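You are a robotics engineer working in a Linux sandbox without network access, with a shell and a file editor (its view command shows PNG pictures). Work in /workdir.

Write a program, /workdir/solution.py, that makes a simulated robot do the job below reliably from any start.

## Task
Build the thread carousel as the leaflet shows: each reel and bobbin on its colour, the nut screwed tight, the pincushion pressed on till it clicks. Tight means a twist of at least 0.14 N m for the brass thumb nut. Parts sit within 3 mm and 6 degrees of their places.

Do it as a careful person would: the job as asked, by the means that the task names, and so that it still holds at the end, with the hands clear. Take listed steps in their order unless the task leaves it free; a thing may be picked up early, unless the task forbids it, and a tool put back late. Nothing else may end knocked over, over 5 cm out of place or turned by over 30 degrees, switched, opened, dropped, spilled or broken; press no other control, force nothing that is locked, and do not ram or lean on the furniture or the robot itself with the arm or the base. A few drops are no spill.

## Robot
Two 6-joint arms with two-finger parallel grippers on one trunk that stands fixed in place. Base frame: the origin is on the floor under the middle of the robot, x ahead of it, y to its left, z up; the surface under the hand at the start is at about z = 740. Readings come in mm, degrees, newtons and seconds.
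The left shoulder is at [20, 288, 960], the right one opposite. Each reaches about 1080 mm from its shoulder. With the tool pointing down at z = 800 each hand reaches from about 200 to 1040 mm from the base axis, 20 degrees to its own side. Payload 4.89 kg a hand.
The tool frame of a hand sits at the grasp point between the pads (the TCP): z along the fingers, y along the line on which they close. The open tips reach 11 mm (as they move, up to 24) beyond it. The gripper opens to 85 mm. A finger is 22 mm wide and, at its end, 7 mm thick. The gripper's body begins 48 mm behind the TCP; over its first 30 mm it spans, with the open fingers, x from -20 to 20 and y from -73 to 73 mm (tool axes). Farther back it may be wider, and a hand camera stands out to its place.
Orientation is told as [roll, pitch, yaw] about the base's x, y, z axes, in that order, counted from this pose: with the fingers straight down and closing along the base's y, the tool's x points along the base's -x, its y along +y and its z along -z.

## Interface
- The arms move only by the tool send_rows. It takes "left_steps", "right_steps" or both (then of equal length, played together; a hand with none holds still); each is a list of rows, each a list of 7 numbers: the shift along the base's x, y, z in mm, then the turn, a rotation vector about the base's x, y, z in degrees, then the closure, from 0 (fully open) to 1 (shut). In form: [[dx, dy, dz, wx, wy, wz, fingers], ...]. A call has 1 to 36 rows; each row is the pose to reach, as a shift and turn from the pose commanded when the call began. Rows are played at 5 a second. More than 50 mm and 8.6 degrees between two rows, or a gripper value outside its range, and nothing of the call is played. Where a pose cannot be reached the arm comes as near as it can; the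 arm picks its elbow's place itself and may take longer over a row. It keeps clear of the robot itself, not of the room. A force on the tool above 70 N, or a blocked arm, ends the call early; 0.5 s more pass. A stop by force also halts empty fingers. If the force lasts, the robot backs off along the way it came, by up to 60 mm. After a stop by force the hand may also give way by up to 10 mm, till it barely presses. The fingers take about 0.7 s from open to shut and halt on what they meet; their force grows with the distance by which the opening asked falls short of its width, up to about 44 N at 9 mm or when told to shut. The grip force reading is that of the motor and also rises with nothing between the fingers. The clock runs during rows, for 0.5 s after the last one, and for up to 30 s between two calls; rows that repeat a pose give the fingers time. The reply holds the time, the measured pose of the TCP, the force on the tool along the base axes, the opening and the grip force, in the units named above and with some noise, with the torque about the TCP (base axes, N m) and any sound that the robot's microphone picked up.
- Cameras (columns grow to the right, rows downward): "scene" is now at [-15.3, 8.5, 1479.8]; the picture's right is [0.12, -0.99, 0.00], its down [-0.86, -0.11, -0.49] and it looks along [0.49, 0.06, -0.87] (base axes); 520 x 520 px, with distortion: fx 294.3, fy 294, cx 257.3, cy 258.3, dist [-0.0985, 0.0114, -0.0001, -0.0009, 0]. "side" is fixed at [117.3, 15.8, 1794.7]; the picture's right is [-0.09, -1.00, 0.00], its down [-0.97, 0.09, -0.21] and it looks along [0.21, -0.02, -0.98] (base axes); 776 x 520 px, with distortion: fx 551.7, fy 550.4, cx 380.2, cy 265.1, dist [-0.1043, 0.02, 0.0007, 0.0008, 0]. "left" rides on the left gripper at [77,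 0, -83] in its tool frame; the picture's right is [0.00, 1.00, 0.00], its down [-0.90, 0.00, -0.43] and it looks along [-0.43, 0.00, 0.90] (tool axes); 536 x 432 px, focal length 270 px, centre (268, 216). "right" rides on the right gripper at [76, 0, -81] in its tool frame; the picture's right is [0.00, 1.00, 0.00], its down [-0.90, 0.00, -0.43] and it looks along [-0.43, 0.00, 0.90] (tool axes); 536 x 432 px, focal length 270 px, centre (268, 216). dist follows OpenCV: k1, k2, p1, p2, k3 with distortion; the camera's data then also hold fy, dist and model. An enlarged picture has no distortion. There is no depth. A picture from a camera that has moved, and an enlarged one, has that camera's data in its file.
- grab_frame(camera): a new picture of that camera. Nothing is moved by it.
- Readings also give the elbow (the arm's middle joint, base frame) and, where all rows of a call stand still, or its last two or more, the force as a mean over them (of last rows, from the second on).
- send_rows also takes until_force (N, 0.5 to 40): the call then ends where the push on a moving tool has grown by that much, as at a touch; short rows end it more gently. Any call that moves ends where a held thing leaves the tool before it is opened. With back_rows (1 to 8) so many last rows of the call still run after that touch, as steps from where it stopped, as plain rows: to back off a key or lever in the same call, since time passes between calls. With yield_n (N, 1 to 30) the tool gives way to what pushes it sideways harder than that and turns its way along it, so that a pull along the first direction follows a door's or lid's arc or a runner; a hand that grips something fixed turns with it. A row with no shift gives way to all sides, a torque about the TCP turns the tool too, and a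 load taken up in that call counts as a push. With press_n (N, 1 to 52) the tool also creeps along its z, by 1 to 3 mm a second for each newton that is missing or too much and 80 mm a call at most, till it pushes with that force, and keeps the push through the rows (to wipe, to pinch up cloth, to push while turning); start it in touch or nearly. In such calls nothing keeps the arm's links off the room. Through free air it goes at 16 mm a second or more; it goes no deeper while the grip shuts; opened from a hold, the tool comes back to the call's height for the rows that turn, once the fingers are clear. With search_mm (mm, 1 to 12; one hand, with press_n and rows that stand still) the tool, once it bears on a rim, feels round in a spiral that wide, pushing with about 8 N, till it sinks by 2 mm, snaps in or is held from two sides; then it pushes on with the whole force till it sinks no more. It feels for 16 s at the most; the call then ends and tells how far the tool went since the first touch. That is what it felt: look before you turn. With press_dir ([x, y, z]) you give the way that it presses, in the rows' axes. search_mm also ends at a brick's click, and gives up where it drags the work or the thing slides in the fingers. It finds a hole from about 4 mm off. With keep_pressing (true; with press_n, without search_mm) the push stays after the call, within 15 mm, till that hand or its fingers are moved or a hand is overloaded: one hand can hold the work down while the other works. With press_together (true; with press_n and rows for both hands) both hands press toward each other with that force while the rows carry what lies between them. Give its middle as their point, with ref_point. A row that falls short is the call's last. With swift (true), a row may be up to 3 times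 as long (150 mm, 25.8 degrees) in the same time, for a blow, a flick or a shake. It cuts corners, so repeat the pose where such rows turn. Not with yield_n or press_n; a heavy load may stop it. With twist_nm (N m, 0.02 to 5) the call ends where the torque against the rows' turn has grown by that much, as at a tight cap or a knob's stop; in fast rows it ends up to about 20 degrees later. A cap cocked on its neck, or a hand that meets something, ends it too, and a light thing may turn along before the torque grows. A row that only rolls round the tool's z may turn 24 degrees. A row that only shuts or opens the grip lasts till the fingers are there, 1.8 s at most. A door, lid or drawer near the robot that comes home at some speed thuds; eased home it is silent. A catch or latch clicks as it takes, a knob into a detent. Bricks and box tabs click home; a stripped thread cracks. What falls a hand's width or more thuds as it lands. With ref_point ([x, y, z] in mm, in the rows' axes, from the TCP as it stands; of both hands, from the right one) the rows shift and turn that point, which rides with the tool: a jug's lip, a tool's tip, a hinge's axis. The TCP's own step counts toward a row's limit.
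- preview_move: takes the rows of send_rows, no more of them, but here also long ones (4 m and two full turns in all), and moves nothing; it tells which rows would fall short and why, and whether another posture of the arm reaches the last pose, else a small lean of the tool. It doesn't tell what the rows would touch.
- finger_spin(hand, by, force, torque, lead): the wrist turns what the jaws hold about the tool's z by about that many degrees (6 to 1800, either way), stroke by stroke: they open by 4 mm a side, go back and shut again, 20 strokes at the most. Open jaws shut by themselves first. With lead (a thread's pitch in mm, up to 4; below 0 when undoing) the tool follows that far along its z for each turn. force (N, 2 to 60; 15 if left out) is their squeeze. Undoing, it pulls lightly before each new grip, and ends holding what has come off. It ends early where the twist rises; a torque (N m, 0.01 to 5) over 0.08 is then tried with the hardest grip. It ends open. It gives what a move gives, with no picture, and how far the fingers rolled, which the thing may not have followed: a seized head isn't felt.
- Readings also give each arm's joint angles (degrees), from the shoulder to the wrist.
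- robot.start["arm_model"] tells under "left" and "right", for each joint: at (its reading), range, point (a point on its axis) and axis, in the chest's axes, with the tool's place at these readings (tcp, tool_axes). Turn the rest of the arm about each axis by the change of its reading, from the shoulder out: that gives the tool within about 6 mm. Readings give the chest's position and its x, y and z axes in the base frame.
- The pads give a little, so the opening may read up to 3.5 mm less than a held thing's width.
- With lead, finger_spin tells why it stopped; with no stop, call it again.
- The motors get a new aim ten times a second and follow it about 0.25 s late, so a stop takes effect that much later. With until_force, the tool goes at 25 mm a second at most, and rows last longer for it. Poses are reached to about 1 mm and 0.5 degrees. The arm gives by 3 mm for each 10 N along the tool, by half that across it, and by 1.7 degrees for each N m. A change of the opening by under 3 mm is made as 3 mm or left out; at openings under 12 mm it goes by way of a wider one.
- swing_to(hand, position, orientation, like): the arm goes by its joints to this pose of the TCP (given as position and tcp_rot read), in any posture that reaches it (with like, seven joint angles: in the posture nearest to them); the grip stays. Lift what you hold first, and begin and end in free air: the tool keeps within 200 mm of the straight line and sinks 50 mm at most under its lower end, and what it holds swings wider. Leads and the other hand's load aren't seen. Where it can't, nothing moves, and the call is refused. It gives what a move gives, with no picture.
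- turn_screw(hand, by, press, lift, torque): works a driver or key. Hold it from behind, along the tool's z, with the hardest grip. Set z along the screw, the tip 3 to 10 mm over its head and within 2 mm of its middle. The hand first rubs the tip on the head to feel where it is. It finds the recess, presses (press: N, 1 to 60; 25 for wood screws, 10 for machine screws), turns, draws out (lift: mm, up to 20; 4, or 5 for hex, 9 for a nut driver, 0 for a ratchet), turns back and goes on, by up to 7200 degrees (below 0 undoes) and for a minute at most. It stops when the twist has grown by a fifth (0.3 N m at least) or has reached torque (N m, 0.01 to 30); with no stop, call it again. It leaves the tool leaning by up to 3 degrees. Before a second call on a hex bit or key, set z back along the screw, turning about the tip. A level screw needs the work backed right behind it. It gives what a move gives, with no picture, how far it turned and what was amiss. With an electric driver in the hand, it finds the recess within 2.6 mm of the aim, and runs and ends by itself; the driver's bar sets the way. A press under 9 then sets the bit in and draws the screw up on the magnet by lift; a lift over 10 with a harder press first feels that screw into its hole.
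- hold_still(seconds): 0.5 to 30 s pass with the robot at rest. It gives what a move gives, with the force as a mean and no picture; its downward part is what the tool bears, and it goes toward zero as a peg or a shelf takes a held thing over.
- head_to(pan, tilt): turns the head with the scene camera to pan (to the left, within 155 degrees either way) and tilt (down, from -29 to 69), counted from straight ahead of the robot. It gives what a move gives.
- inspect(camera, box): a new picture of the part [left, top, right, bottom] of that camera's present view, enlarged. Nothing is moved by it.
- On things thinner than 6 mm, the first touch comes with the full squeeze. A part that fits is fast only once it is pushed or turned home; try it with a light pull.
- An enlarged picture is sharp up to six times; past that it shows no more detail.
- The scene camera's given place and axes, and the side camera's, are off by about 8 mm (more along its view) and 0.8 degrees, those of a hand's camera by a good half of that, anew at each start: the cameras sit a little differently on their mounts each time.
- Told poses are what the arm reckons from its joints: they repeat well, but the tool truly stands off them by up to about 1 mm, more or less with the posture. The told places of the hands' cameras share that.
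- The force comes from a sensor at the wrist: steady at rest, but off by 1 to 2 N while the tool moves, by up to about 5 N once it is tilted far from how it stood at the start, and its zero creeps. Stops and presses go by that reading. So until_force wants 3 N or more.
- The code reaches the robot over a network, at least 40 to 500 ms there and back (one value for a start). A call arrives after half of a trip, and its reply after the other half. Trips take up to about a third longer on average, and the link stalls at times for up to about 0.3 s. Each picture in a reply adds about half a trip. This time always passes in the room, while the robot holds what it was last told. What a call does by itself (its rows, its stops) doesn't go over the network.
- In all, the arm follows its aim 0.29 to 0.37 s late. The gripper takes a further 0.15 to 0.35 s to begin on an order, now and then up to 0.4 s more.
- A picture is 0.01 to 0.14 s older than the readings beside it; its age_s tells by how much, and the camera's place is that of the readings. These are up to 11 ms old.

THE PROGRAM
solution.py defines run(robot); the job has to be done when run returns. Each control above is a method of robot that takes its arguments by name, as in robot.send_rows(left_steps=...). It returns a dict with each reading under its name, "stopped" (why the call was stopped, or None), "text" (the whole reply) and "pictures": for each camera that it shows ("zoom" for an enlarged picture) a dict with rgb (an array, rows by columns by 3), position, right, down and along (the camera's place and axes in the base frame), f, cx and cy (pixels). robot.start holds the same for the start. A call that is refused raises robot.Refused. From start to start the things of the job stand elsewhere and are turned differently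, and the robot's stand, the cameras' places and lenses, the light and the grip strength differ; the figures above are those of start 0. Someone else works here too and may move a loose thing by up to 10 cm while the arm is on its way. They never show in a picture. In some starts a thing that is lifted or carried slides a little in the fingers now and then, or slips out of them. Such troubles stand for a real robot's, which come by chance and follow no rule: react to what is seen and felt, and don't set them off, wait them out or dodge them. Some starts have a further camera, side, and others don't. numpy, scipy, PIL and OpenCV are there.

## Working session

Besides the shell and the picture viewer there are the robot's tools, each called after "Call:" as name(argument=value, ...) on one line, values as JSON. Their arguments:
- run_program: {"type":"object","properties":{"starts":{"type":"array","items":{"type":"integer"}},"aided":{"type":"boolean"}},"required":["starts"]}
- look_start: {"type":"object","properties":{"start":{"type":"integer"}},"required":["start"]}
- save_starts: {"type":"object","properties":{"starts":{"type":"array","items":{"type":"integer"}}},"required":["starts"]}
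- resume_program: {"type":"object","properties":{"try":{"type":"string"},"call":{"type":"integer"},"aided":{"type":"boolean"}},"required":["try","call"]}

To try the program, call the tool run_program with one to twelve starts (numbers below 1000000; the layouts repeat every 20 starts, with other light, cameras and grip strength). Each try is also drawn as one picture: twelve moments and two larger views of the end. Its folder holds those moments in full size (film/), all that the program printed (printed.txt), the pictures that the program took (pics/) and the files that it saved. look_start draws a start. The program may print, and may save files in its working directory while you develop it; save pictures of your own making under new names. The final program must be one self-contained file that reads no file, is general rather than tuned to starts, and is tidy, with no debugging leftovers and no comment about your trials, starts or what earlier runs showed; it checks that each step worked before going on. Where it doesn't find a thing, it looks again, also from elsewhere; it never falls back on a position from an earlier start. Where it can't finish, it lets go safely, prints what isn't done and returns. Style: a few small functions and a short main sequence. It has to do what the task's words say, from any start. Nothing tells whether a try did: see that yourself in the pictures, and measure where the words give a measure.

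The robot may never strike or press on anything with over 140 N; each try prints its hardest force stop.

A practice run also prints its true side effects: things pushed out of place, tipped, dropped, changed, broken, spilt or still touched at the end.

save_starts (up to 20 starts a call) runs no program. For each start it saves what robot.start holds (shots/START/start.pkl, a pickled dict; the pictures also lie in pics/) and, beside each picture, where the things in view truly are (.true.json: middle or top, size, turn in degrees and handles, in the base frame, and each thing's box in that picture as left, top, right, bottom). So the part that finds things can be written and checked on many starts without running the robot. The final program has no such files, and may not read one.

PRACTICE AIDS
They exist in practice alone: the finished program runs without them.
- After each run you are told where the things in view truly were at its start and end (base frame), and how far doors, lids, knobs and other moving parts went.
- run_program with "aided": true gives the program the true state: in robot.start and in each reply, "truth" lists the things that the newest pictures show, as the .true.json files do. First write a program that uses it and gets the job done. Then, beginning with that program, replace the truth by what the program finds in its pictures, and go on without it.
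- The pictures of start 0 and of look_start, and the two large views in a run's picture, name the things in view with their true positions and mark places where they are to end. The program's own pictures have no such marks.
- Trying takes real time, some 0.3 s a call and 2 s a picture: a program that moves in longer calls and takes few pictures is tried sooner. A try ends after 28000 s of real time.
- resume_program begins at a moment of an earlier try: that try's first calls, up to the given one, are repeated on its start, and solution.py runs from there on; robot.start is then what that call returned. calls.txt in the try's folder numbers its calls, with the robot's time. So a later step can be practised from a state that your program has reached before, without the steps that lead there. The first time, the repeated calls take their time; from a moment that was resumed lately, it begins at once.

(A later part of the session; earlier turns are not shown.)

```bash
cd /workdir/dev; wc -l p*.py dbg.py; cat p1_vision.py
```

```text
  436 p1_vision.py
   92 p2_fit.py
  181 p3_hand.py
  227 p4_bench.py
  407 p5_steps.py
   35 plan20.py
   40 dbg.py
 1418 total
"""Builds the thread carousel in the leaflet's order, guided by the hand cameras and the wrist force.

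Lengths are in mm, angles in degrees. A pose is (TCP position, yaw, tilt); a positive tilt raises
the camera's side of the hand. A part's place is the middle of its top face.
"""
from collections import namedtuple
from dataclasses import dataclass, replace

import cv2
import numpy as np
from scipy.ndimage import gaussian_filter1d, label, maximum_filter
from scipy.optimize import least_squares, linear_sum_assignment
from scipy.spatial.transform import Rotation
import pickle, time  # dbg
np.set_printoptions(precision=2, suppress=True, linewidth=200)  # dbg
LOG = [None, 0.]  # dbg
def log(*a):  # dbg
    LOG[0] = LOG[0] or open('log.txt', 'w')  # dbg
    print(f'{LOG[1]:6.1f}', *[round(float(x), 2) if isinstance(x, (float, np.floating)) else x for x in a], file=LOG[0], flush=True)  # dbg

UP = np.array([0., 0., 1.])
TABLE = 740.        # height of the mat
TRAY_FLOOR = 5.     # height of a tray's floor over the mat
RIM = TABLE + 13    # height of a tray's rim
TIP = TABLE + 173   # height of the spindle's tip
TRAVEL = TIP + 67   # TCP height at which anything held clears the spindle
WRIST = 242.        # from the TCP back to the arm's wrist
PITCH = 1.25        # of the spindle's thread
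DOME = 9.           # height of the pincushion's crown over its widest ring
TIGHT = .14         # the twist that the nut needs, in N m

# depth: how far the fingertips go below the top face; circles: radii of the edges on that face, of
# which the first lies lower by chamfer or is rounded by bulge; arcs: (radius, depth) of edges that
# show on the near side. A turntable is known by its hub, the pincushion by its widest ring.
Shape = namedtuple('Shape', 'radius height depth circles arcs chamfer bulge', defaults=[(), 0, 0])
KINDS = {
    'ring': Shape(15, 10, 8, (15, 4.45), [(15, 9.1)], .9),
    'spacer': Shape(11, 40, 12, (11, 4.45), [(10, 0), (11, 39)], 1),
    'collar': Shape(12, 12, 9.5, (12, 4.45), [(12, 11.15)], .85),
    'nut': Shape(15, 15, 11, (14.7, 4.27), [(14.7, 10.1)]),
    'reel': Shape(15, 38, 17, (14.95, 10.9, 3.25), [(14.95, 36.8)], .65),
    'bobbin': Shape(10.25, 12, 9.6, (10.15, 2.97), [(10.15, 10.8), (10.15, 12)]),
    'pincushion': Shape(22.5, 27, 18, (22.5,), [(20, 26)], .7, 8),
    'large turntable': Shape(12.4, 28, 17.5, (12.3, 4.3), [(72, 21)]),
    'small turntable': Shape(10.9, 26, 14, (10.6, 4.3), [(54, 20)]),
    'large patch': Shape(17.4, 8, 0, (17.4,)),
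    'small patch': Shape(13.1, 7.5, 0, (13.1,)),
}
SPINDLE = Shape(4, 14, 0, (3.06,))
FOOT = Shape(71.5, 18, 0, (71.5,))
Disc = namedtuple('Disc', 'radius patch pitch peg')     # pitch: radius of the pegs' circle
DISCS = {'large turntable': Disc(71.5, KINDS['large patch'], 52, 28),
         'small turntable': Disc(54, KINDS['small patch'], 39.3, 10)}
HUES = {'red': 356, 'orange': 26, 'yellow': 52, 'green': 126, 'blue': 218, 'purple': 282}
COLOURS = list(HUES)    # as they follow each other on a turntable, anticlockwise

Pose = namedtuple('Pose', 'at yaw tilt')
Fit = namedtuple('Fit', 'top axis support')     # support: the share of the outline that shows


class Trouble(Exception):
    """A step didn't work out and is worth another try."""


@dataclass(eq=False)
class Part:
    kind: str
    top: np.ndarray
    tint: complex = 0
    colour: str = None
    yaw: float = 0.     # a turntable's: the direction of its red peg
    hold: Fit = None    # how it sits in a hand, in the tool's axes

    @property
    def shape(self):
        return KINDS[self.kind]

    @property
    def spread(self):
        return DISCS[self.kind].radius if self.kind in DISCS else self.shape.radius

    def patch(self, colour):
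        """The middle of a turntable's patch of that colour."""
        disc = DISCS[self.kind]
        return (self.top - (self.shape.height - disc.patch.height) * UP
                + disc.pitch * heading(self.yaw + 60 * COLOURS.index(colour)))

    def gripped(self, tcp, tool):
        """The part as a hand holds it that grips it there."""
        return replace(self, hold=Fit(tool.T @ (self.top - tcp), tool.T @ UP, 1))

    def placing(self, bottom, yaw):
        """The pose at which the held part stands upright with its lower face's middle at bottom."""
        top, axis, _ = self.hold
        tilt = np.degrees(np.arctan2(axis[0], -axis[2]))
        return Pose(bottom - axes(yaw, tilt) @ (top - self.shape.height * axis), yaw, tilt)


# ---------------------------------------------------------------- geometry

def unit(vectors):
    return vectors / np.linalg.norm(vectors, axis=-1, keepdims=True)


def spin(vector):
    return Rotation.from_rotvec(vector, degrees=True).as_matrix()


def turn_between(old, new):
    return Rotation.from_matrix(new @ old.T).as_rotvec(degrees=True)


def axes(yaw, tilt=0., roll=0.):
    """The tool's axes as columns."""
    return Rotation.from_euler('xyz', [roll, tilt, yaw], degrees=True).as_matrix() * [-1, 1, -1]


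def heading(angle):
    a = np.radians(angle)
    return np.stack([np.cos(a), np.sin(a), 0 * a], -1)


def bearing(vector):
    return np.degrees(np.arctan2(vector[1], vector[0]))


def wrap(angle):
    return (angle + 180) % 360 - 180


def apart(a, b):
    return np.linalg.norm((a - b)[..., :2], axis=-1)


def at_height(point, z):
    return np.array([point[0], point[1], z], float)


def grid(centre, half, res):
    t = np.arange(-round(half / res), round(half / res) + 1) * res
    x, y = np.meshgrid(t, t, indexing='ij')
    return np.stack([x, y, 0 * x], -1) + centre


def vertex(a, b, c):
    """Offset of the peak of a parabola through three samples."""
    return np.clip((a - c) / (2 * (a + c - 2 * b) - 1e-9), -1, 1)


# ---------------------------------------------------------------- pictures

class View:
    """A picture and its camera; fix is the camera's offset (shift, turn) from its told pose."""

    def __init__(self, picture, fix=np.zeros(6), told=None):
        self.rgb = np.asarray(picture['rgb'], np.float32)
        self.f = picture['f']
        self.centre = np.array([picture['cx'], picture['cy']]) - .5
        self.dist = picture.get('dist', (0, 0))
        self.told = told or (np.array(picture['position']),
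                             np.array([picture[k] for k in ('right', 'down', 'along')]).T)
        self.mend(fix)

    def mend(self, fix):
        self.eye = self.told[0] + self.told[1] @ fix[:3]
        self.axes = self.told[1] @ spin(fix[3:])

    def project(self, points):
        q = (points - self.eye) @ self.axes
        q = q[..., :2] / np.maximum(q[..., 2:], 1e-3)
        r2 = np.minimum((q * q).sum(-1, keepdims=True), 2)
        return q * (1 + r2 * (self.dist[0] + r2 * self.dist[1])) * self.f + self.centre

    def shows(self, pixels):
        return ((pixels > 3) & (pixels < np.array(self.rgb.shape[1::-1]) - 4)).all(-1)

    def read(self, pixels, image=None):
        return cv2.remap(self.rgb if image is None else image, pixels.astype(np.float32), None,
                         cv2.INTER_LINEAR, borderMode=cv2.BORDER_REPLICATE)

    def sample(self, points, image=None):
        return self.read(self.project(points), image)

    def ray(self, pixel):
        return unit(self.axes @ np.append((pixel - self.centre) / self.f, 1))

    def point(self, pixel, z):
        d = self.ray(pixel)
        return self.eye + d * (z - self.eye[2]) / d[2]

    def grain(self, point):
        """The size of a pixel at a point."""
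        return np.linalg.norm(point - self.eye) / self.f

    def plan(self, centre, half, res):
        """The picture redrawn on the level plane through centre, and that plane's points."""
        points = grid(centre, half, res)
        blur = .4 * res / self.grain(centre)
        return self.sample(points, cv2.GaussianBlur(self.rgb, (0, 0), blur)), points


def edge_field(image, floor=2.):
    """Edge directions as doubled angles (cos, sin), of length 1 on the crest of a clear edge."""
    image = cv2.GaussianBlur(16 * np.sqrt(image + 8), (0, 0), .6)
    gx, gy = cv2.Sobel(image, -1, 0, 1) / 8, cv2.Sobel(image, -1, 1, 0) / 8
    norm = cv2.dilate((gx * gx + gy * gy).sum(-1), np.ones((3, 3))) + floor ** 2
    return (gx * gx - gy * gy).sum(-1) / norm, (2 * gx * gy).sum(-1) / norm


def floor_around(image, gap):
    """Marks the floor around a thing, up to broad bands of strong edges such as a tray's rim; gap is
    each pixel's distance from the thing."""
    image = np.log(cv2.medianBlur(image.astype(np.uint8), 5).astype(np.float32) + 20)
    edges = (gap > 2.5) & (np.hypot(cv2.Sobel(image, -1, 1, 0), cv2.Sobel(image, -1, 0, 1)).max(-1) > .44)
    bands = cv2.morphologyEx(edges.astype(np.uint8), cv2.MORPH_CLOSE, np.ones((11, 11)))
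    regions = label((gap > 2.5) & (cv2.morphologyEx(bands, cv2.MORPH_OPEN, np.ones((5, 5))) == 0))[0]
    return (gap <= 2.5) | (regions == np.bincount(regions[(regions > 0) & (gap < 7)], minlength=1).argmax())


def match(field, points, normals):
    """How well an outline (points in pixels, with normals) fits an edge field at each place."""
    n = int(np.abs(points).max()) + 3
    cell, angle = np.floor(points + n).astype(int), 2 * np.arctan2(normals[:, 1], normals[:, 0])
    score = 0
    for layer, wave in zip(field, (np.cos(angle), np.sin(angle))):
        kernel = np.zeros((2 * n + 1, 2 * n + 1), np.float32)
        for corner in ((0, 0), (0, 1), (1, 0), (1, 1)):
            share = np.prod(1 - np.abs(points + n - cell - corner), 1)
            np.add.at(kernel, tuple((cell + corner).T), share * wave / len(points))
        score = score + cv2.filter2D(layer, -1, kernel, borderType=cv2.BORDER_CONSTANT)
    return score


def match_circles(field, radii):
    normals = heading(np.arange(0, 360, 3.))[:, :2]
    return match(field, np.vstack([r * normals for r in radii]), np.vstack([normals] * len(radii)))


def peaks(score, points, least, spacing):
    """The local maxima of a score map as (score, point), the best first."""
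    res = points[1, 0, 0] - points[0, 0, 0]
    best = (score == maximum_filter(score, int(spacing / res))) & (score > least)
    found = [(score[i, j], points[i, j] + res * np.array(
        [vertex(*score[i - 1:i + 2, j]), vertex(*score[i, j - 1:j + 2]), 0]))
        for i, j in np.argwhere(best[1:-1, 1:-1]) + 1]
    return sorted(found, key=lambda peak: -peak[0])


def tint(rgb):
    """Colours as complex numbers: the angle is the hue, the length the saturation."""
    r, g, b = np.moveaxis(rgb, -1, 0)
    return (r - (g + b) / 2 + .866j * (g - b)) / (rgb.max(-1) + 8)


def hue_gap(shade, hue):
    return abs(wrap(np.angle(shade, deg=True) - hue))


def likeness(shade, colour):
    """How much a tint looks like one of the six colours, from 0 to 1."""
    spread = 14 if colour in ('orange', 'yellow') else 17 if colour == 'red' else 35
    return np.exp(-(hue_gap(shade, HUES[colour]) / spread) ** 2) * np.minimum(abs(shade) / .25, 1)


def triangulate(sights):
    """The point nearest to the rays of (view, pixel) pairs."""
    across = [np.eye(3) - np.outer(ray, ray) for ray in (view.ray(pixel) for view, pixel in sights)]
    return np.linalg.solve(sum(across), sum(a @ view.eye for a, (view, _) in zip(across, sights)))


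# ---------------------------------------------------------------- finding things

def find_foot(view):
    """The middle of the foot in a picture of the whole table: a brown disc ringed by green mat."""
    image, points = view.plan(np.array([600, 0, TABLE + 16]), 520, 4)
    brown = np.clip((image[..., 0] - image[..., 1]) / (image[..., :2].sum(-1) + 8), -.08, .08) / .08
    r = np.linalg.norm(grid(0, 92, 4), axis=-1)
    inside, around = (r < 66) / (r < 66).sum(), (abs(r - 86) < 6) / (abs(r - 86) < 6).sum()
    found = peaks(cv2.filter2D(brown, -1, inside - around), points, 1.2, 80)
    return found[0][1] if found else None


def sightings(view, centre):
    """Everything round in a picture that may be a part's top: (kind, score, pixel)."""
    image, points = view.plan(at_height(centre, TABLE + 15), 290, 1)
    field, found = edge_field(image), []
    for kind, size in KINDS.items():
        scale = (view.eye[2] - TABLE - 15) / (view.eye[2] - TABLE - 3 - size.height)
        score = match_circles(field, scale * np.array(size.circles))
        found += [(kind, s, view.project(p)) for s, p in peaks(score, points, .36, 14)]
    return found


def tracks(views, seen, tolerance, least):
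    """Groups the sightings of one thing in several views: (kind, summed score, sights)."""
    found = []
    for kind, size in KINDS.items():
        rest = sorted(((score, view, pixel, view.point(pixel, TABLE + 3 + size.height))
                       for view, sights in zip(views, seen) for k, score, pixel in sights
                       if k == kind and score > least), key=lambda s: -s[0])
        while rest:
            near = apart(np.array([s[3] for s in rest]), rest[0][3]) < tolerance
            best = {s[1]: s for s, close in zip(rest[::-1], near[::-1]) if close}.values()
            found.append((kind, sum(s[0] for s in best), [s[1:3] for s in best]))
            rest = [s for s, close in zip(rest, near) if not close]
    return found


def pad_edges(views, tcp, tool):
    """Where the far edge and the tip of each open pad show: (pixel, point, normal) in tool axes."""
    grey = np.mean([np.sqrt(view.rgb.mean(-1) + 8) for view in views], 0) ** 2
    t, found = np.arange(-8, 8.1, .2), []
    for y in (-42.6, 42.6):
        for mid, out, along in np.array([[[-11, y, -7], [-1, 0, 0], [0, 0, 11]],
                                         [[0, y, 11], [0, 0, 1], [4, 0, 0]]]):
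            strip = mid + t[:, None, None] * out + np.linspace(-1, 1, 21)[:, None] * along
            rise = gaussian_filter1d(views[0].sample(strip @ tool.T + tcp, grey).mean(1), 2, order=1)
            i = np.argmax(rise[1:-1]) + 1
            edge = mid + (t[i] + .2 * vertex(*rise[i - 1:i + 2])) * out
            found.append((views[0].project(tool @ edge + tcp), mid, out))
    return found


def calibrate(views, seen, tcp, tool):
    """The camera's offset that makes the views agree with each other and with the open fingers."""
    things = [sights for _, _, sights in tracks(views, seen, 18, .52) if len(sights) > 2]
    if len(things) < 4:
        raise Trouble('too few parts in view to check the camera by')

    def misfit(fix, pads):
        for view in views:
            view.mend(fix)
        errors = [fix / [5, 5, 5, .5, .5, .5]]
        for sights in things:
            point = triangulate(sights)
            errors += [np.arcsinh(2 * (view.project(point) - pixel)) / 1.5 for view, pixel in sights]
        for pixel, mid, out in pads:
            eye, ray = tool.T @ (views[0].eye - tcp), tool.T @ views[0].ray(pixel)
            errors.append([(eye + ray * (mid[1] - eye[1]) / ray[1] - mid) @ out / .25])
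        return np.concatenate(errors)

    fix, pads = np.zeros(6), []
    for _ in range(3):
        fix = least_squares(misfit, fix, loss='soft_l1', args=(pads,)).x
        e = misfit(fix, pads)  # dbg
        pads = pad_edges(views, tcp, tool)
    log('calib', fix, len(things), np.median(abs(e)), e[-4:] * .25)  # dbg
    return fix


def wheel(views, kind, top):
    """The direction of a turntable's red patch, and how well its six colours show there."""
    disc, yaws, score = DISCS[kind], np.arange(0, 360, .5), 0
    for turn, colour in enumerate(COLOURS):
        middles = (top - (KINDS[kind].height - disc.patch.height) * UP
                   + disc.pitch * heading(yaws[:, None] + 60 * turn))
        for share, weight in ((.55, .5), (.88, .5), (1.12, -1)):
            points = middles + share * disc.patch.radius * heading(np.arange(0, 360, 15.))
            score += weight / 6 * np.mean([likeness(tint(view.sample(points)), colour) for view in views], (0, 2))
    global WS; WS = score  # dbg
    return yaws[np.argmax(score)], score.max()


def shows_colour(view, middle, radius, colour):
    """Whether a round face has that colour rather than one of the other five."""
    shades = tint(view.sample(middle + .6 * radius * heading(np.arange(0, 360, 10.)[None])))
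    log('   colour', colour, [round(float(likeness(shades, c).mean()), 2) for c in COLOURS])  # dbg
    return colour == max(COLOURS, key=lambda other: likeness(shades, other).mean())


def top_colour(views, kind, top):
    """The tint and the brightness of a part, taken where the light doesn't wash it out."""
    size, pixels = KINDS[kind], []
    for view in views:
        side = heading(bearing(view.eye - top) + np.linspace(-40, 40, 12))
        pixels.append(view.sample(top + np.array([.62 * size.radius * heading(np.arange(0, 360, 30.)),
                                                  size.radius * side - .3 * size.height * UP])))
    pixels = np.reshape(pixels, (-1, 3))
    shades = tint(pixels)
    weights = (abs(shades) ** 2 + 1e-3) * np.where(pixels.max(1) > 250, .2, 1)
    return np.average(shades, weights=weights), np.median(pixels.max(1))


def looks_like(kind, shade, light):
    if kind == 'ring':
        return abs(shade) < .35 and light > 100
    if kind == 'collar':
        return abs(shade) < .35 and light < 135
    hue, spread, least = {'spacer': (20, 25, .15), 'nut': (45, 17, .35),
                          'pincushion': (356, 20, .25)}.get(kind, (0, 180, .17))
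    return abs(shade) > least and hue_gap(shade, hue) <= spread


def find_parts(views, seen):
    """The upright parts that several views agree on, the surest first."""
    candidates = []
    for kind, score, sights in tracks(views, seen, 7, 0):
        if len(sights) < 2 or 'patch' in kind:
            continue
        part, showing = Part(kind, triangulate(sights)), [view for view, _ in sights]
        if abs(part.top[2] - KINDS[kind].height - TABLE - TRAY_FLOOR / 2) > 6.5:
            continue
        if kind in DISCS:
            part.yaw, fit = wheel(showing, kind, part.top)
            part.note = (score, fit)  # dbg
            if fit > .2:
                candidates.append((10 + fit, part))
        else:
            part.tint, light = top_colour(showing, kind, part.top)
            part.note = (score, len(sights), light)  # dbg
            if looks_like(kind, part.tint, light) and score / len(sights) > .46:
                candidates.append((score, part))
    parts = []
    for _, part in sorted(candidates, key=lambda c: -c[0]):
        if all(apart(part.top, other.top) > part.spread + other.spread - 4 for other in parts):
            parts.append(part)
    return parts


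def bare_mat(views, centre):
    """Points on the mat, each with the room that it has to the nearest rim or thing."""
    votes = 0
    for view in views:
        image, points = view.plan(at_height(centre, TABLE + 4), 330, 2)
        green = (hue_gap(tint(image), 150) < 35) & (abs(tint(image)) > .1)
        votes += green * view.shows(view.project(points)) * np.where(np.hypot(*edge_field(image, 9)) < .5, 1, -1)
    room = 2 * cv2.distanceTransform(np.pad(votes > 0, 1).astype(np.uint8), cv2.DIST_L2, 5)[1:-1, 1:-1]
    return list(zip(points[::5, ::5].reshape(-1, 3), room[::5, ::5].ravel()))


def name_colours(parts, colours):
    """Deals the colours out to the parts, each at most once."""
    gaps = np.array([[hue_gap(part.tint, HUES[c]) for c in colours] for part in parts])
    for i, j in zip(*linear_sum_assignment(np.minimum(gaps, 40).reshape(len(parts), len(colours)) ** 2)):
        parts[i].colour = colours[j] if gaps[i, j] < (16 if HUES[colours[j]] < 40 else 32) else None
```

```bash
cd /workdir/dev; cat p2_fit.py p3_hand.py
```

```text
from p1_vision import *  # dbg


# ---------------------------------------------------------------- measuring closely

def outline(shape, top, axis, eye):
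    """Points on the edges of a thing that show from eye, and the edges' directions there."""
    across = np.cross(axis, eye - top + 1e-3)
    gap, angles = np.linalg.norm(across), np.radians(np.arange(0, 360, 5))[:, None]
    across /= gap
    out = np.cos(angles) * np.cross(across, axis) + np.sin(angles) * across
    along = np.cross(axis, out)
    rim = top - shape.chamfer * axis + (shape.circles[0] - shape.bulge) * out
    edges = [(rim + shape.bulge * unit(np.cross(along, eye - rim)), along)]
    edges += [(top + radius * out, along) for radius in shape.circles[1:]]
    for radius, depth in shape.arcs:
        shown = out[(gap * np.cos(angles[:, 0]) > radius + 8) | (radius > 2 * shape.radius)]
        edges.append((top - depth * axis + radius * shown, np.cross(axis, shown)))
    if shape is SPINDLE:
        down = np.linspace(2, shape.height, 30)[:, None] * axis
        edges += [(top + side * shape.radius * across - down, down) for side in (-1, 1)]
    points, along = (np.vstack(column) for column in zip(*edges))
    clear = (abs(abs((points - top) @ across) - shape.radius) > 1.2) | (shape.depth == 0)   # of the pads
    return points[clear], along[clear]


def spot(view, shape, top, reach, axis=UP):
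    """The places within reach of top, on its level, where a thing's outline fits: (score, top)."""
    res = max(shape.radius / 26, view.grain(top))
    edge, along = outline(shape, top, axis, view.eye)
    flat, ahead = ((view.eye - top + (p - view.eye) * (top - view.eye)[2] / (p - view.eye)[:, 2:])[:, :2]
                   for p in (edge, edge + .01 * along))
    image, points = view.plan(top, reach + np.abs(flat).max() + 3 * res, res)
    score = match(edge_field(image), flat / res, (ahead - flat)[:, ::-1] * [1, -1])
    return peaks(score * (apart(points, top) < reach), points, .1, 8 * res)


def nearest_edges(view, points, along, band):
    """The clearest edge within band of each point: (pixels, normals, weights)."""
    pixels = view.project(points)
    along = unit(view.project(points + .01 * along) - pixels)
    normals, t = along[:, ::-1] * [1, -1], np.arange(-round(band) - 3, round(band) + 3.1, .5)
    strips = np.mean([view.read((pixels + k * along)[:, None] + t[:, None] * normals[:, None])
                      for k in (-2, -1, 0, 1, 2)], 0)
    rise = np.linalg.norm(gaussian_filter1d(strips, 2, axis=1, order=1), axis=-1)
    rise /= np.sqrt(strips.mean((1, 2)) + 30)[:, None]
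    best = np.argmax((rise * (1 - .5 * (t / t[-1]) ** 2))[:, 4:-4], 1) + 4
    around = [rise[np.arange(len(best)), best + k] for k in (-1, 0, 1)]
    offsets = t[best] + .5 * vertex(*around)
    weights = view.shows(pixels) * around[1] ** 2 / (around[1] ** 2 + .01)
    return pixels + offsets[:, None] * normals, normals, weights


def refine(views, shape, top, axis=UP, lean=.01, rise=3.):
    """Fits a thing's outline to the edges; lean and rise tell how unsure its tilt and height are."""
    x = np.zeros(5)
    for band in (2, 1, .5, .5):
        turn, edges = spin([*x[3:], 0]), []
        for view in views:
            scale = max(.12, shape.radius / 120, .6 * view.grain(top)) / view.grain(top)
            points, along = outline(shape, top + x[:3], turn @ axis, view.eye)
            edges.append((view, scale, (points - top - x[:3]) @ turn,
                          *nearest_edges(view, points, along, 3 * band * scale)))

        def misses(x):
            return np.concatenate([((view.project(top + x[:3] + body @ spin([*x[3:], 0]).T) - pixels)
                                    * normals).sum(1) / scale for view, scale, body, pixels, normals, _ in edges])

        weights = np.concatenate([edge[-1] for edge in edges])
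        x = least_squares(lambda x: np.append(.25 * band * weights * np.arctan(1.5 * misses(x) / band),
                                              x[2:] / [rise, lean, lean] / 2), x).x
    return Fit(top + x[:3], spin([*x[3:], 0]) @ axis, np.mean(weights * (abs(misses(x)) < 1.5)))


def best_fit(view, shape, guesses, reach):
    """Fits a thing that may lean, starting from the likeliest of several guesses (top, axis)."""
    found = sorted(((score, place, axis) for top, axis in guesses
                    for score, place in spot(view, shape, top, reach, axis)[:1]), key=lambda entry: -entry[0])
    fits = [refine([view], shape, place, axis, lean=6) for score, place, axis in found[:6]
            if score > max(.25, .75 * found[0][0])]
    return max(enumerate(fits or [Fit(*guesses[0], 0)]), key=lambda entry: entry[1].support - .03 * entry[0])[1]


def locate(view, shape, top, reach, rise=3., least=.38):
    """The top of an upright thing that should stand near top, or None."""
    found = spot(view, shape, top, reach)
    log('   spot', shape.radius, [(round(float(s), 2), p - top) for s, p in found[:2]])  # dbg
    if not found or found[0][0] < least:
        return None
    fit = refine([view], shape, found[0][1], rise=rise)
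    log('   fit', fit.top, fit.top - top, fit.support)  # dbg
    return fit.top
from p2_fit import *  # dbg


# ---------------------------------------------------------------- the hands

def shifted(pose, shift):
    return pose._replace(at=pose.at + shift)


def aloft(pose):
    """The pose raised, if need be, to where the hand can go anywhere."""
    return shifted(pose, max(0, TRAVEL + .8 * abs(pose.tilt) - pose.at[2]) * UP)


def fingertips(width):
    """How far the fingertips stand out beyond the TCP at an opening."""
    return np.sqrt(57.15 ** 2 - (width / 2 - 5.8) ** 2) - 32.85


class Hand:
    """An arm with its gripper and camera, and the part that it holds."""

    def __init__(self, robot, side):
        self.robot, self.side, self.sign = robot, side, 1 if side == 'left' else -1
        self.reading, self.width = robot.start, 85.2
        self.aim = self.tcp, self.tool      # the pose commanded
        self.fix, self.checked = np.zeros(6), False
        self.part = None                    # what it holds
        self.bumps = []                     # poses that it didn't get to
        self.heard = ''                     # the sounds during its moves
        view = View(robot.start['pictures'][side])
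        self.mount = self.tool.T @ (view.eye - self.tcp), self.tool.T @ view.axes
        self.f, self.size = view.f, np.array(view.rgb.shape[1::-1])

    def read(self, name):
        return np.array(self.reading[f'{self.side}_{name}'], float)

    @property
    def tcp(self):
        return self.read('position')

    @property
    def tool(self):
        return axes(*self.read('tcp_rot')[::-1])

    @property
    def pose(self):
        angles = Rotation.from_matrix(self.aim[1] * [-1, 1, -1]).as_euler('xyz', degrees=True)
        return Pose(self.aim[0], angles[2], angles[1])

    @property
    def lens(self):
        return self.mount[0] + self.mount[1] @ self.fix[:3]

    def posture(self, pose):
        """The arm's heading and the distance from its shoulder to its wrist at a pose."""
        along = axes(pose.yaw, pose.tilt)[:, 2]
        wrist = pose.at - WRIST * along - [60, 420 * self.sign, 960]
        turn = bearing(wrist) + self.sign * np.degrees(np.arcsin(134 / max(apart(wrist, 0), 134)))
        link = np.array([-along[2], along @ heading(turn)])
        return turn, np.linalg.norm([wrist @ heading(turn), wrist[2]] - 100 * link / np.linalg.norm(link))

    def unwound(self, pose):
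        """A pose's yaw as the wrist gets there."""
        turn = self.posture(pose)[0]
        return turn + wrap(pose.yaw - turn)

    def reaches(self, pose):
        return all(110 + 3 * max(abs(pose.tilt), 16) < stretch < 805 and abs(wrap(pose.yaw - turn)) < 155
                   for turn, stretch in map(self.posture, (pose, aloft(pose))))

    def call(self, control, **arguments):
        """Runs one of the robot's controls; tells whether it ran to its end. The measured pose
        scatters about the commanded one, so it is only trusted fully where the two have parted."""
        try:
            self.reading = getattr(self.robot, control)(**arguments)
        except self.robot.Refused as refusal:
            raise Trouble(f'a move was refused: {refusal}')
        self.heard += ''.join(line for line in self.reading['text'].splitlines() if line.startswith('heard'))
        (at, tool), stopped = self.aim, self.reading['stopped'] or 'out of reach' in self.reading['text']
        slip, turn = self.tcp - at, turn_between(tool, self.tool)
        share = 1 if stopped or max(np.linalg.norm(slip), np.linalg.norm(turn)) > 1.8 else .2
        self.aim = at + share * slip, spin(share * turn) @ tool
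        return not stopped

    def send(self, way, **options):
        """Plays a list of (TCP position, tool axes); tells whether nothing stopped it."""
        for i in range(0, len(way), 21):
            rows = [[*(at - self.aim[0]), *turn_between(self.aim[1], tool), 1 - self.width / 85.2]
                    for at, tool in way[i:i + 21]]
            self.aim = way[i:i + 21][-1]
            if not self.call('send_rows', **{self.side + '_steps': np.array(rows).tolist()}, **options):
                return False
        return True

    def move(self, *poses, step=42, **options):
        """Goes straight from pose to pose; tells whether nothing stopped it."""
        way, last = [], self.pose
        for pose in poses:
            a, b = (np.array([*p.at, self.unwound(p), p.tilt]) for p in (last, pose))
            count = max(np.linalg.norm((b - a)[:3]) / step, np.linalg.norm((b - a)[3:]) / 7.5)
            if count > .02:
                states = [*np.linspace(a, b, int(count) + 2)[1:], b]
                way += [(state[:3], axes(*state[3:])) for state in states]
            last = pose
        ok = self.send(way, **options)  # dbg
        if not way: return True  # dbg
        log('  move', self.side, poses[-1].at, poses[-1].yaw, poses[-1].tilt, 'err', self.tcp - poses[-1].at, wrap(self.read('tcp_rot') - [0, poses[-1].tilt, poses[-1].yaw]), 'F', self.read('contact_force'), 'w', float(self.read('grip_width')), '' if ok else 'STOP')  # dbg
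        return ok  # dbg
        return self.send(way, **options)

    def go(self, *poses):
        """Moves through free air."""
        if not self.move(*poses) or np.linalg.norm(self.tcp - poses[-1].at) > 8:
            self.bumps.append(poses[-1])
            raise Trouble(f'the {self.side} hand was held up')

    def rise(self):
        if not self.move(aloft(self.pose)):
            raise Trouble(f'the {self.side} hand is caught')

    def travel(self, pose):
        """Goes up, across and down; far out, a slanted hand draws in before it turns."""
        start, end = aloft(self.pose), aloft(pose)
        swing = 250 * np.sin(np.radians(max(abs(start.tilt), abs(end.tilt))))
        via = []
        if abs(self.unwound(start) - self.unwound(end)) > 30:
            for place in (start, end):
                turn, stretch = self.posture(place._replace(tilt=0))
                via.append(shifted(place, -max(0, stretch + swing - 790) * heading(turn)))
        self.go(start, *via, end, pose)

    def feel(self, pose, step=1.5, force=3.5):
        """Goes gently towards a pose; tells whether it got there untouched."""
        return self.move(pose, step=step, until_force=force)

    def grip(self, width):
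        self.width = width
        self.send([self.aim])

    def view(self, point=None, half=None):
        """A picture; given a point, an enlarged one that shows half around it."""
        if point is None:
            picture = self.robot.grab_frame(camera=self.side)['pictures'][self.side]
        else:
            x, y, z = (self.tool.T @ (point - self.tcp) - self.lens) @ self.mount[1]
            extent = self.size / 2 * np.clip(2 * half * self.f / z / self.size[1], 1 / 6, 1)
            middle = np.clip(self.size / 2 + np.array([x, y]) * self.f / z, extent, self.size - extent)
            box = np.concatenate([middle - extent, middle + extent]).round().tolist()
            picture = self.robot.inspect(camera=self.side, box=box)['pictures']['zoom']
        keep(self, picture, (self.tcp + self.tool @ self.mount[0], self.tool @ self.mount[1]))  # dbg
        return View(picture, self.fix, (self.tcp + self.tool @ self.mount[0], self.tool @ self.mount[1]))

    def watching(self, point, yaw, tilt=0., distance=None):
        """The pose with the camera straight over a point, or aimed at it from a distance."""
        tool = axes(yaw, tilt)
        if distance:
            return Pose(point - tool @ (self.lens + distance * self.mount[1][:, 2]), yaw, tilt)
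        return aloft(Pose(at_height(point - tool @ self.lens, 0), yaw, tilt))

    def holding(self):
        """Whether the fingers are held apart by something."""
        return self.read('grip_width') > self.width + 3

    def check_hold(self):
        """Measures how the part sits between the fingers, where it may have slid or turned."""
        part, tool = self.part, self.tool
        if not self.holding():
            raise Trouble('it has slipped out of the fingers')
        top, axis = self.tcp + tool @ part.hold.top, tool @ part.hold.axis
        view = self.view(top - axis * part.shape.height / 2, part.spread + 15)
        fit = best_fit(view, part.shape, [(top - slide * axis, axis) for slide in (0, 3, 6)], 16)
        if fit.support < .65:
            other = best_fit(view, part.shape, [(top + rise * UP, spin(lean * tool[:, 1]) @ axis)
                                                for rise in range(-12, 13, 4) for lean in range(-48, 49, 6)], 16)
            log('   wide', fit.support, other.support)  # dbg
            fit = other if other.support > fit.support + .2 else fit
        log('   hold', part.kind, 0.5, tool.T @ (fit.top - self.tcp), 'moved', tool.T @ (fit.top - top), np.degrees(tool.T @ (fit.axis - axis)), np.degrees(fit.axis[:2]), fit.support)  # dbg
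        if fit.support < .45:
            raise Trouble('it sits askew between the fingers')
        part.hold = Fit(tool.T @ (fit.top - self.tcp), tool.T @ fit.axis, fit.support)
```

```bash
cd /workdir/dev; cat p4_bench.py
```

```text
from p3_hand import *  # dbg


# ---------------------------------------------------------------- the bench

YAWS = np.arange(-180, 180, 10.)
RESTS = {'nut': 8, 'pincushion': 3}     # how high these rest until they are screwed or pressed on
Plan = namedtuple('Plan', 'cost poses')
NO_PLAN = Plan(np.inf, None)
SURVEY = ((0, 13.5, -20), (75, -12.5, 0), (0, 0, 90), (-75, -12.5, 0))     # yaw, tilt, aim ahead


def solid(top, radius, height):
    """Points on the wall and the top of an upright cylinder."""
    rings = [(radius, depth) for depth in np.arange(0, height, 9)] + [(r, 0) for r in np.arange(0, radius, 8)]
    return np.vstack([top - depth * UP + r * heading(np.linspace(0, 360, int(2 * r) + 2)[1:])
                      for r, depth in rings])


def body(part, held=False):
    """Points on a part; with held, without the place where it is gripped."""
    pieces = [np.zeros((0, 3)) if held else solid(part.top, part.shape.radius, part.shape.height)]
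    if part.kind in DISCS:
        disc, patches = DISCS[part.kind], np.array([part.patch(colour) for colour in COLOURS])
        pieces += [solid(patch + disc.peg * UP, 2.2, disc.peg) for patch in patches]
        pieces += [] if held else [solid(patches.mean(0), disc.radius, 1)]
    return np.vstack(pieces)


def gripper(width):
    """One half of the hand as boxes in the tool's axes: (low corners, high corners, rounding)."""
    y, z = width / 2, fingertips(width)
    boxes = np.array([[-11, y, z - 38, 11, y + 7.5, z, 0],
                      [-8, y, z - 38, 8, y + 14, z - 5, 0],
                      [-8, y, z - 38, 8, y + 22, z - 18, 0],
                      [-20, 9, -48, 20, y + 20, z - 32, 0],
                      [-10, y, -48, 10, 70, z - 45, 0],
                      [-20, -73, -78, 20, 73, -48, 0],
                      [0, 0, -290, 0, 0, -70, 38],
                      [-57, -22, -120, -30, 22, -80, 0],
                      [30, -14, -116, 99, 14, -80, 0]])
    return boxes[:, :3], boxes[:, 3:6], boxes[:, 6]


def clearance(pose, width, points):
    """The least distance between the hand at a pose and some points."""
    local = (points[apart(points, pose.at) < 115 + 3 * abs(pose.tilt)] - pose.at) @ axes(pose.yaw, pose.tilt)
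    local[:, 1] = abs(local[:, 1])
    low, high, rounding = gripper(width)
    out = np.maximum(low - local[:, None], local[:, None] - high)
    return np.maximum(out[..., 2], np.where(rounding, np.hypot(out[..., 0], out[..., 1]) - rounding,
                                            np.maximum(out[..., 0], out[..., 1]))).min(initial=99)


class Bench:
    """What is known about the table: the spindle, the loose parts and those that are built in."""

    def __init__(self, robot):
        self.robot = robot
        self.hands = [Hand(robot, side) for side in ('left', 'right')]
        self.tip = None     # the spindle's tip
        self.home = None    # where the foot stood at first; the trays and the leaflet stand around it
        self.loose, self.built = [], []
        self.mat = []       # (point, room) on the bare mat

    @property
    def level(self):
        """The height up to which the spindle is filled."""
        return TABLE + FOOT.height + sum(part.shape.height for part in self.built if not part.colour)

    @property
    def low(self):
        return self.level < TABLE + 40

    def turntable(self):
        """The uppermost turntable on the spindle."""
        return next((part for part in self.built[::-1] if part.kind in DISCS), None)

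    def seat(self, part):
        """Where a part's lower face comes to rest when it is put on."""
        if part.colour:
            return self.turntable().patch(part.colour)
        return at_height(self.tip, self.level + RESTS.get(part.kind, 0))

    def shift_carousel(self, tip):
        for part in self.built:
            part.top = part.top + at_height(tip - self.tip, 0)
        self.tip = at_height(tip, TIP)

    def obstacles(self, taken=None):
        return np.vstack([solid(self.tip, SPINDLE.radius, TIP - self.level),
                          solid(at_height(self.tip, TABLE + FOOT.height), FOOT.radius, 1),
                          *(body(part, taken is part) for part in self.loose + self.built)])

    def leeway(self, pose, width):
        """How far the hand keeps from the leaflet, which leans back behind the parts, and from the
        wall at the table's left end."""
        low, high, rounding = gripper(width)
        corners = np.vstack([np.where(pick, low, high) * [1, side, 1] for pick in np.ndindex(2, 2, 2)
                             for side in (-1, 1)]) @ axes(pose.yaw, pose.tilt).T + pose.at
        front = max([self.home[0] + 190] + [part.top[0] + part.spread + 8 for part in self.loose])
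        gaps = front + .3 * (corners[:, 2] - TABLE) - corners[:, 0] - np.tile(rounding, 16)
        before = (abs(corners[:, 1] - self.home[1]) < 230) & (corners[:, 2] < TABLE + 280)
        return gaps[before].min(initial=self.home[1] + 540 - corners[:, 1].max())

    def other(self, hand):
        return self.hands[hand is self.hands[0]]

    def berth(self, hand):
        """Where a hand waits while the other one works."""
        return np.array([400, 495 * hand.sign - 45 + (0 if self.home is None else self.home[1]), 1060])

    def allows(self, hand, pose):
        """Whether a hand reaches a pose without coming near the waiting one."""
        wrist, berth = pose.at - WRIST * axes(pose.yaw, pose.tilt)[:, 2], self.berth(self.other(hand))
        return hand.reaches(pose) and all(hand.sign * (point - berth)[1] > 230 for point in (wrist, pose.at))

    def choose(self, hand, options, width, taken=None):
        """Of several plans, the one that the hand reaches with the most room for the least cost."""
        points, best = self.obstacles(taken), NO_PLAN
        for cost, poses in sorted(options, key=lambda option: option[0]):
            if cost >= best.cost or not all(self.allows(hand, pose) for pose in poses):
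                continue
            room = min(clearance(pose, width, points) for pose in poses)
            cost += max(7 - room, 0) + max(25 - min(self.leeway(pose, width) for pose in poses), 0) / 2
            cost += .012 * abs(hand.unwound(poses[0]) - hand.unwound(hand.pose))
            for bump in hand.bumps:
                alike, gap = np.cos(np.radians(bump.yaw - poses[0].yaw)), apart(bump.at, poses[0].at)
                cost += 12 * alike ** 8 * (gap < 25) + 12 * (alike > .99 and gap < 2.5)
            if room > .5 and cost < best.cost:
                best = Plan(cost, poses)
                note = room  # dbg
        if best.poses: log('   choose', hand.side, best.cost, note, best.poses[0].at, best.poses[0].yaw, best.poses[0].tilt)  # dbg
        return best

    def park(self, hand):
        if np.linalg.norm(hand.tcp - self.berth(hand)) > 40:
            hand.move(aloft(hand.pose), Pose(self.berth(hand), 0, 0))

    def use(self, hand):
        """Gets the other hand out of the way."""
        self.park(self.other(hand))
        return hand

    def nearest_hand(self):
        """The hand that stretches the least to get to the spindle."""
        return min(self.hands, key=lambda hand: hand.posture(Pose(self.tip, 0, 0))[1])

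    def look_down(self, hand, point, half=None):
        """A picture from straight over a point."""
        poses = self.choose(hand, [(abs(tilt), [hand.watching(point, yaw, tilt)])
                                   for yaw in YAWS for tilt in (0, -20)], hand.width).poses
        if not poses:
            raise Trouble(f'the {hand.side} hand cannot look down on {point[:2].round()}')
        self.use(hand).travel(poses[0])
        return hand.view(point if half else None, half)

    def survey(self, hand, ahead=0, aside=275):
        """Looks at a stretch of the table from four sides and notes the parts on it."""
        centre, views = at_height(self.home + [ahead, aside * hand.sign, 0], TABLE), []
        hand.width = 85.2
        for yaw, tilt, aim in SURVEY:
            pose = aloft(hand.watching(centre + [aim, 0, 0], yaw, tilt, 360))
            self.use(hand).move(aloft(hand.pose), pose)
            views.insert(0, hand.view())
        seen = [sightings(view, centre) for view in views]
        if not hand.checked:
            hand.fix, hand.checked = calibrate(views, seen, hand.tcp, hand.tool), True
        self.mat += bare_mat(views, centre)
        found = [part for part in find_parts(views, seen) if apart(part.top, self.tip) > FOOT.radius]
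        self.loose = found + [part for part in self.loose if np.abs(part.top - centre).max() > 170
                              and all(apart(part.top, new.top) > 18 for new in found)]
        for kind in ('reel', 'bobbin'):
            done = [part.colour for part in self.built if part.kind == kind]
            name_colours([part for part in self.loose if part.kind == kind],
                         [colour for colour in COLOURS if colour not in done])
        for p in found: log('   part', p.kind, p.colour, p.top, int(np.angle(p.tint, deg=1)), abs(p.tint), p.yaw, np.array(p.note))  # dbg

    def find_carousel(self):
        """Looks down on the carousel to tell where it stands and how its upper turntable is turned."""
        hand, table = self.nearest_hand(), self.turntable()
        radius = DISCS[table.kind].radius if table else FOOT.radius
        height = table.patch('red')[2] if table else TABLE + FOOT.height
        for _ in range(3):
            view = self.look_down(hand, self.tip)
            found = [top for score, top in spot(view, Shape(radius, 0, 0, [radius]), at_height(self.tip, height), 125)
                     if score > .25 and all(apart(top, part.top) > radius for part in self.loose)]
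            log('   carousel', found)  # dbg
            if not found:
                break
            off = apart(found[0], self.tip)
            self.shift_carousel(found[0])
            if off < 35:
                if table:
                    table.yaw = wheel([view], table.kind, table.top)[0]
                return
        raise Trouble('the carousel is not to be seen')

    def get_bearings(self):
        """Finds the foot and the parts, and checks the hands' cameras on them."""
        self.home = find_foot(View(self.robot.start['pictures']['scene']))
        for hand in self.hands:
            hand.move(Pose(at_height(hand.tcp, 1100), 0, 0))
            self.park(hand)
        for pan, tilt in ((0, 55), (0, 40), (20, 50), (-20, 50)):
            if self.home is None:
                self.robot.head_to(pan=pan, tilt=tilt)
                self.home = find_foot(View(self.robot.grab_frame(camera='scene')['pictures']['scene']))
        if self.home is None:
            raise Trouble('the foot is not to be seen')
        self.tip = at_height(self.home, TIP)
        for hand in self.hands[::-1]:
            self.survey(hand)
        self.find_carousel()
        self.home = self.tip

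    def find(self, kind, colour):
        """A loose part of that kind; if none is known, the hands look for it."""
        left, right = self.hands
        first, second = (right, left) if colour or kind in ('nut', 'pincushion') else (left, right)
        for where in (None, (first,), (first, -90, 40), (second,), (first, -110, 330), (first, 110, 330)):
            if where:
                self.survey(*where)
            for part in self.loose:
                if (part.kind, part.colour) == (kind, colour):
                    return part
        raise Trouble('it is not to be seen')
```

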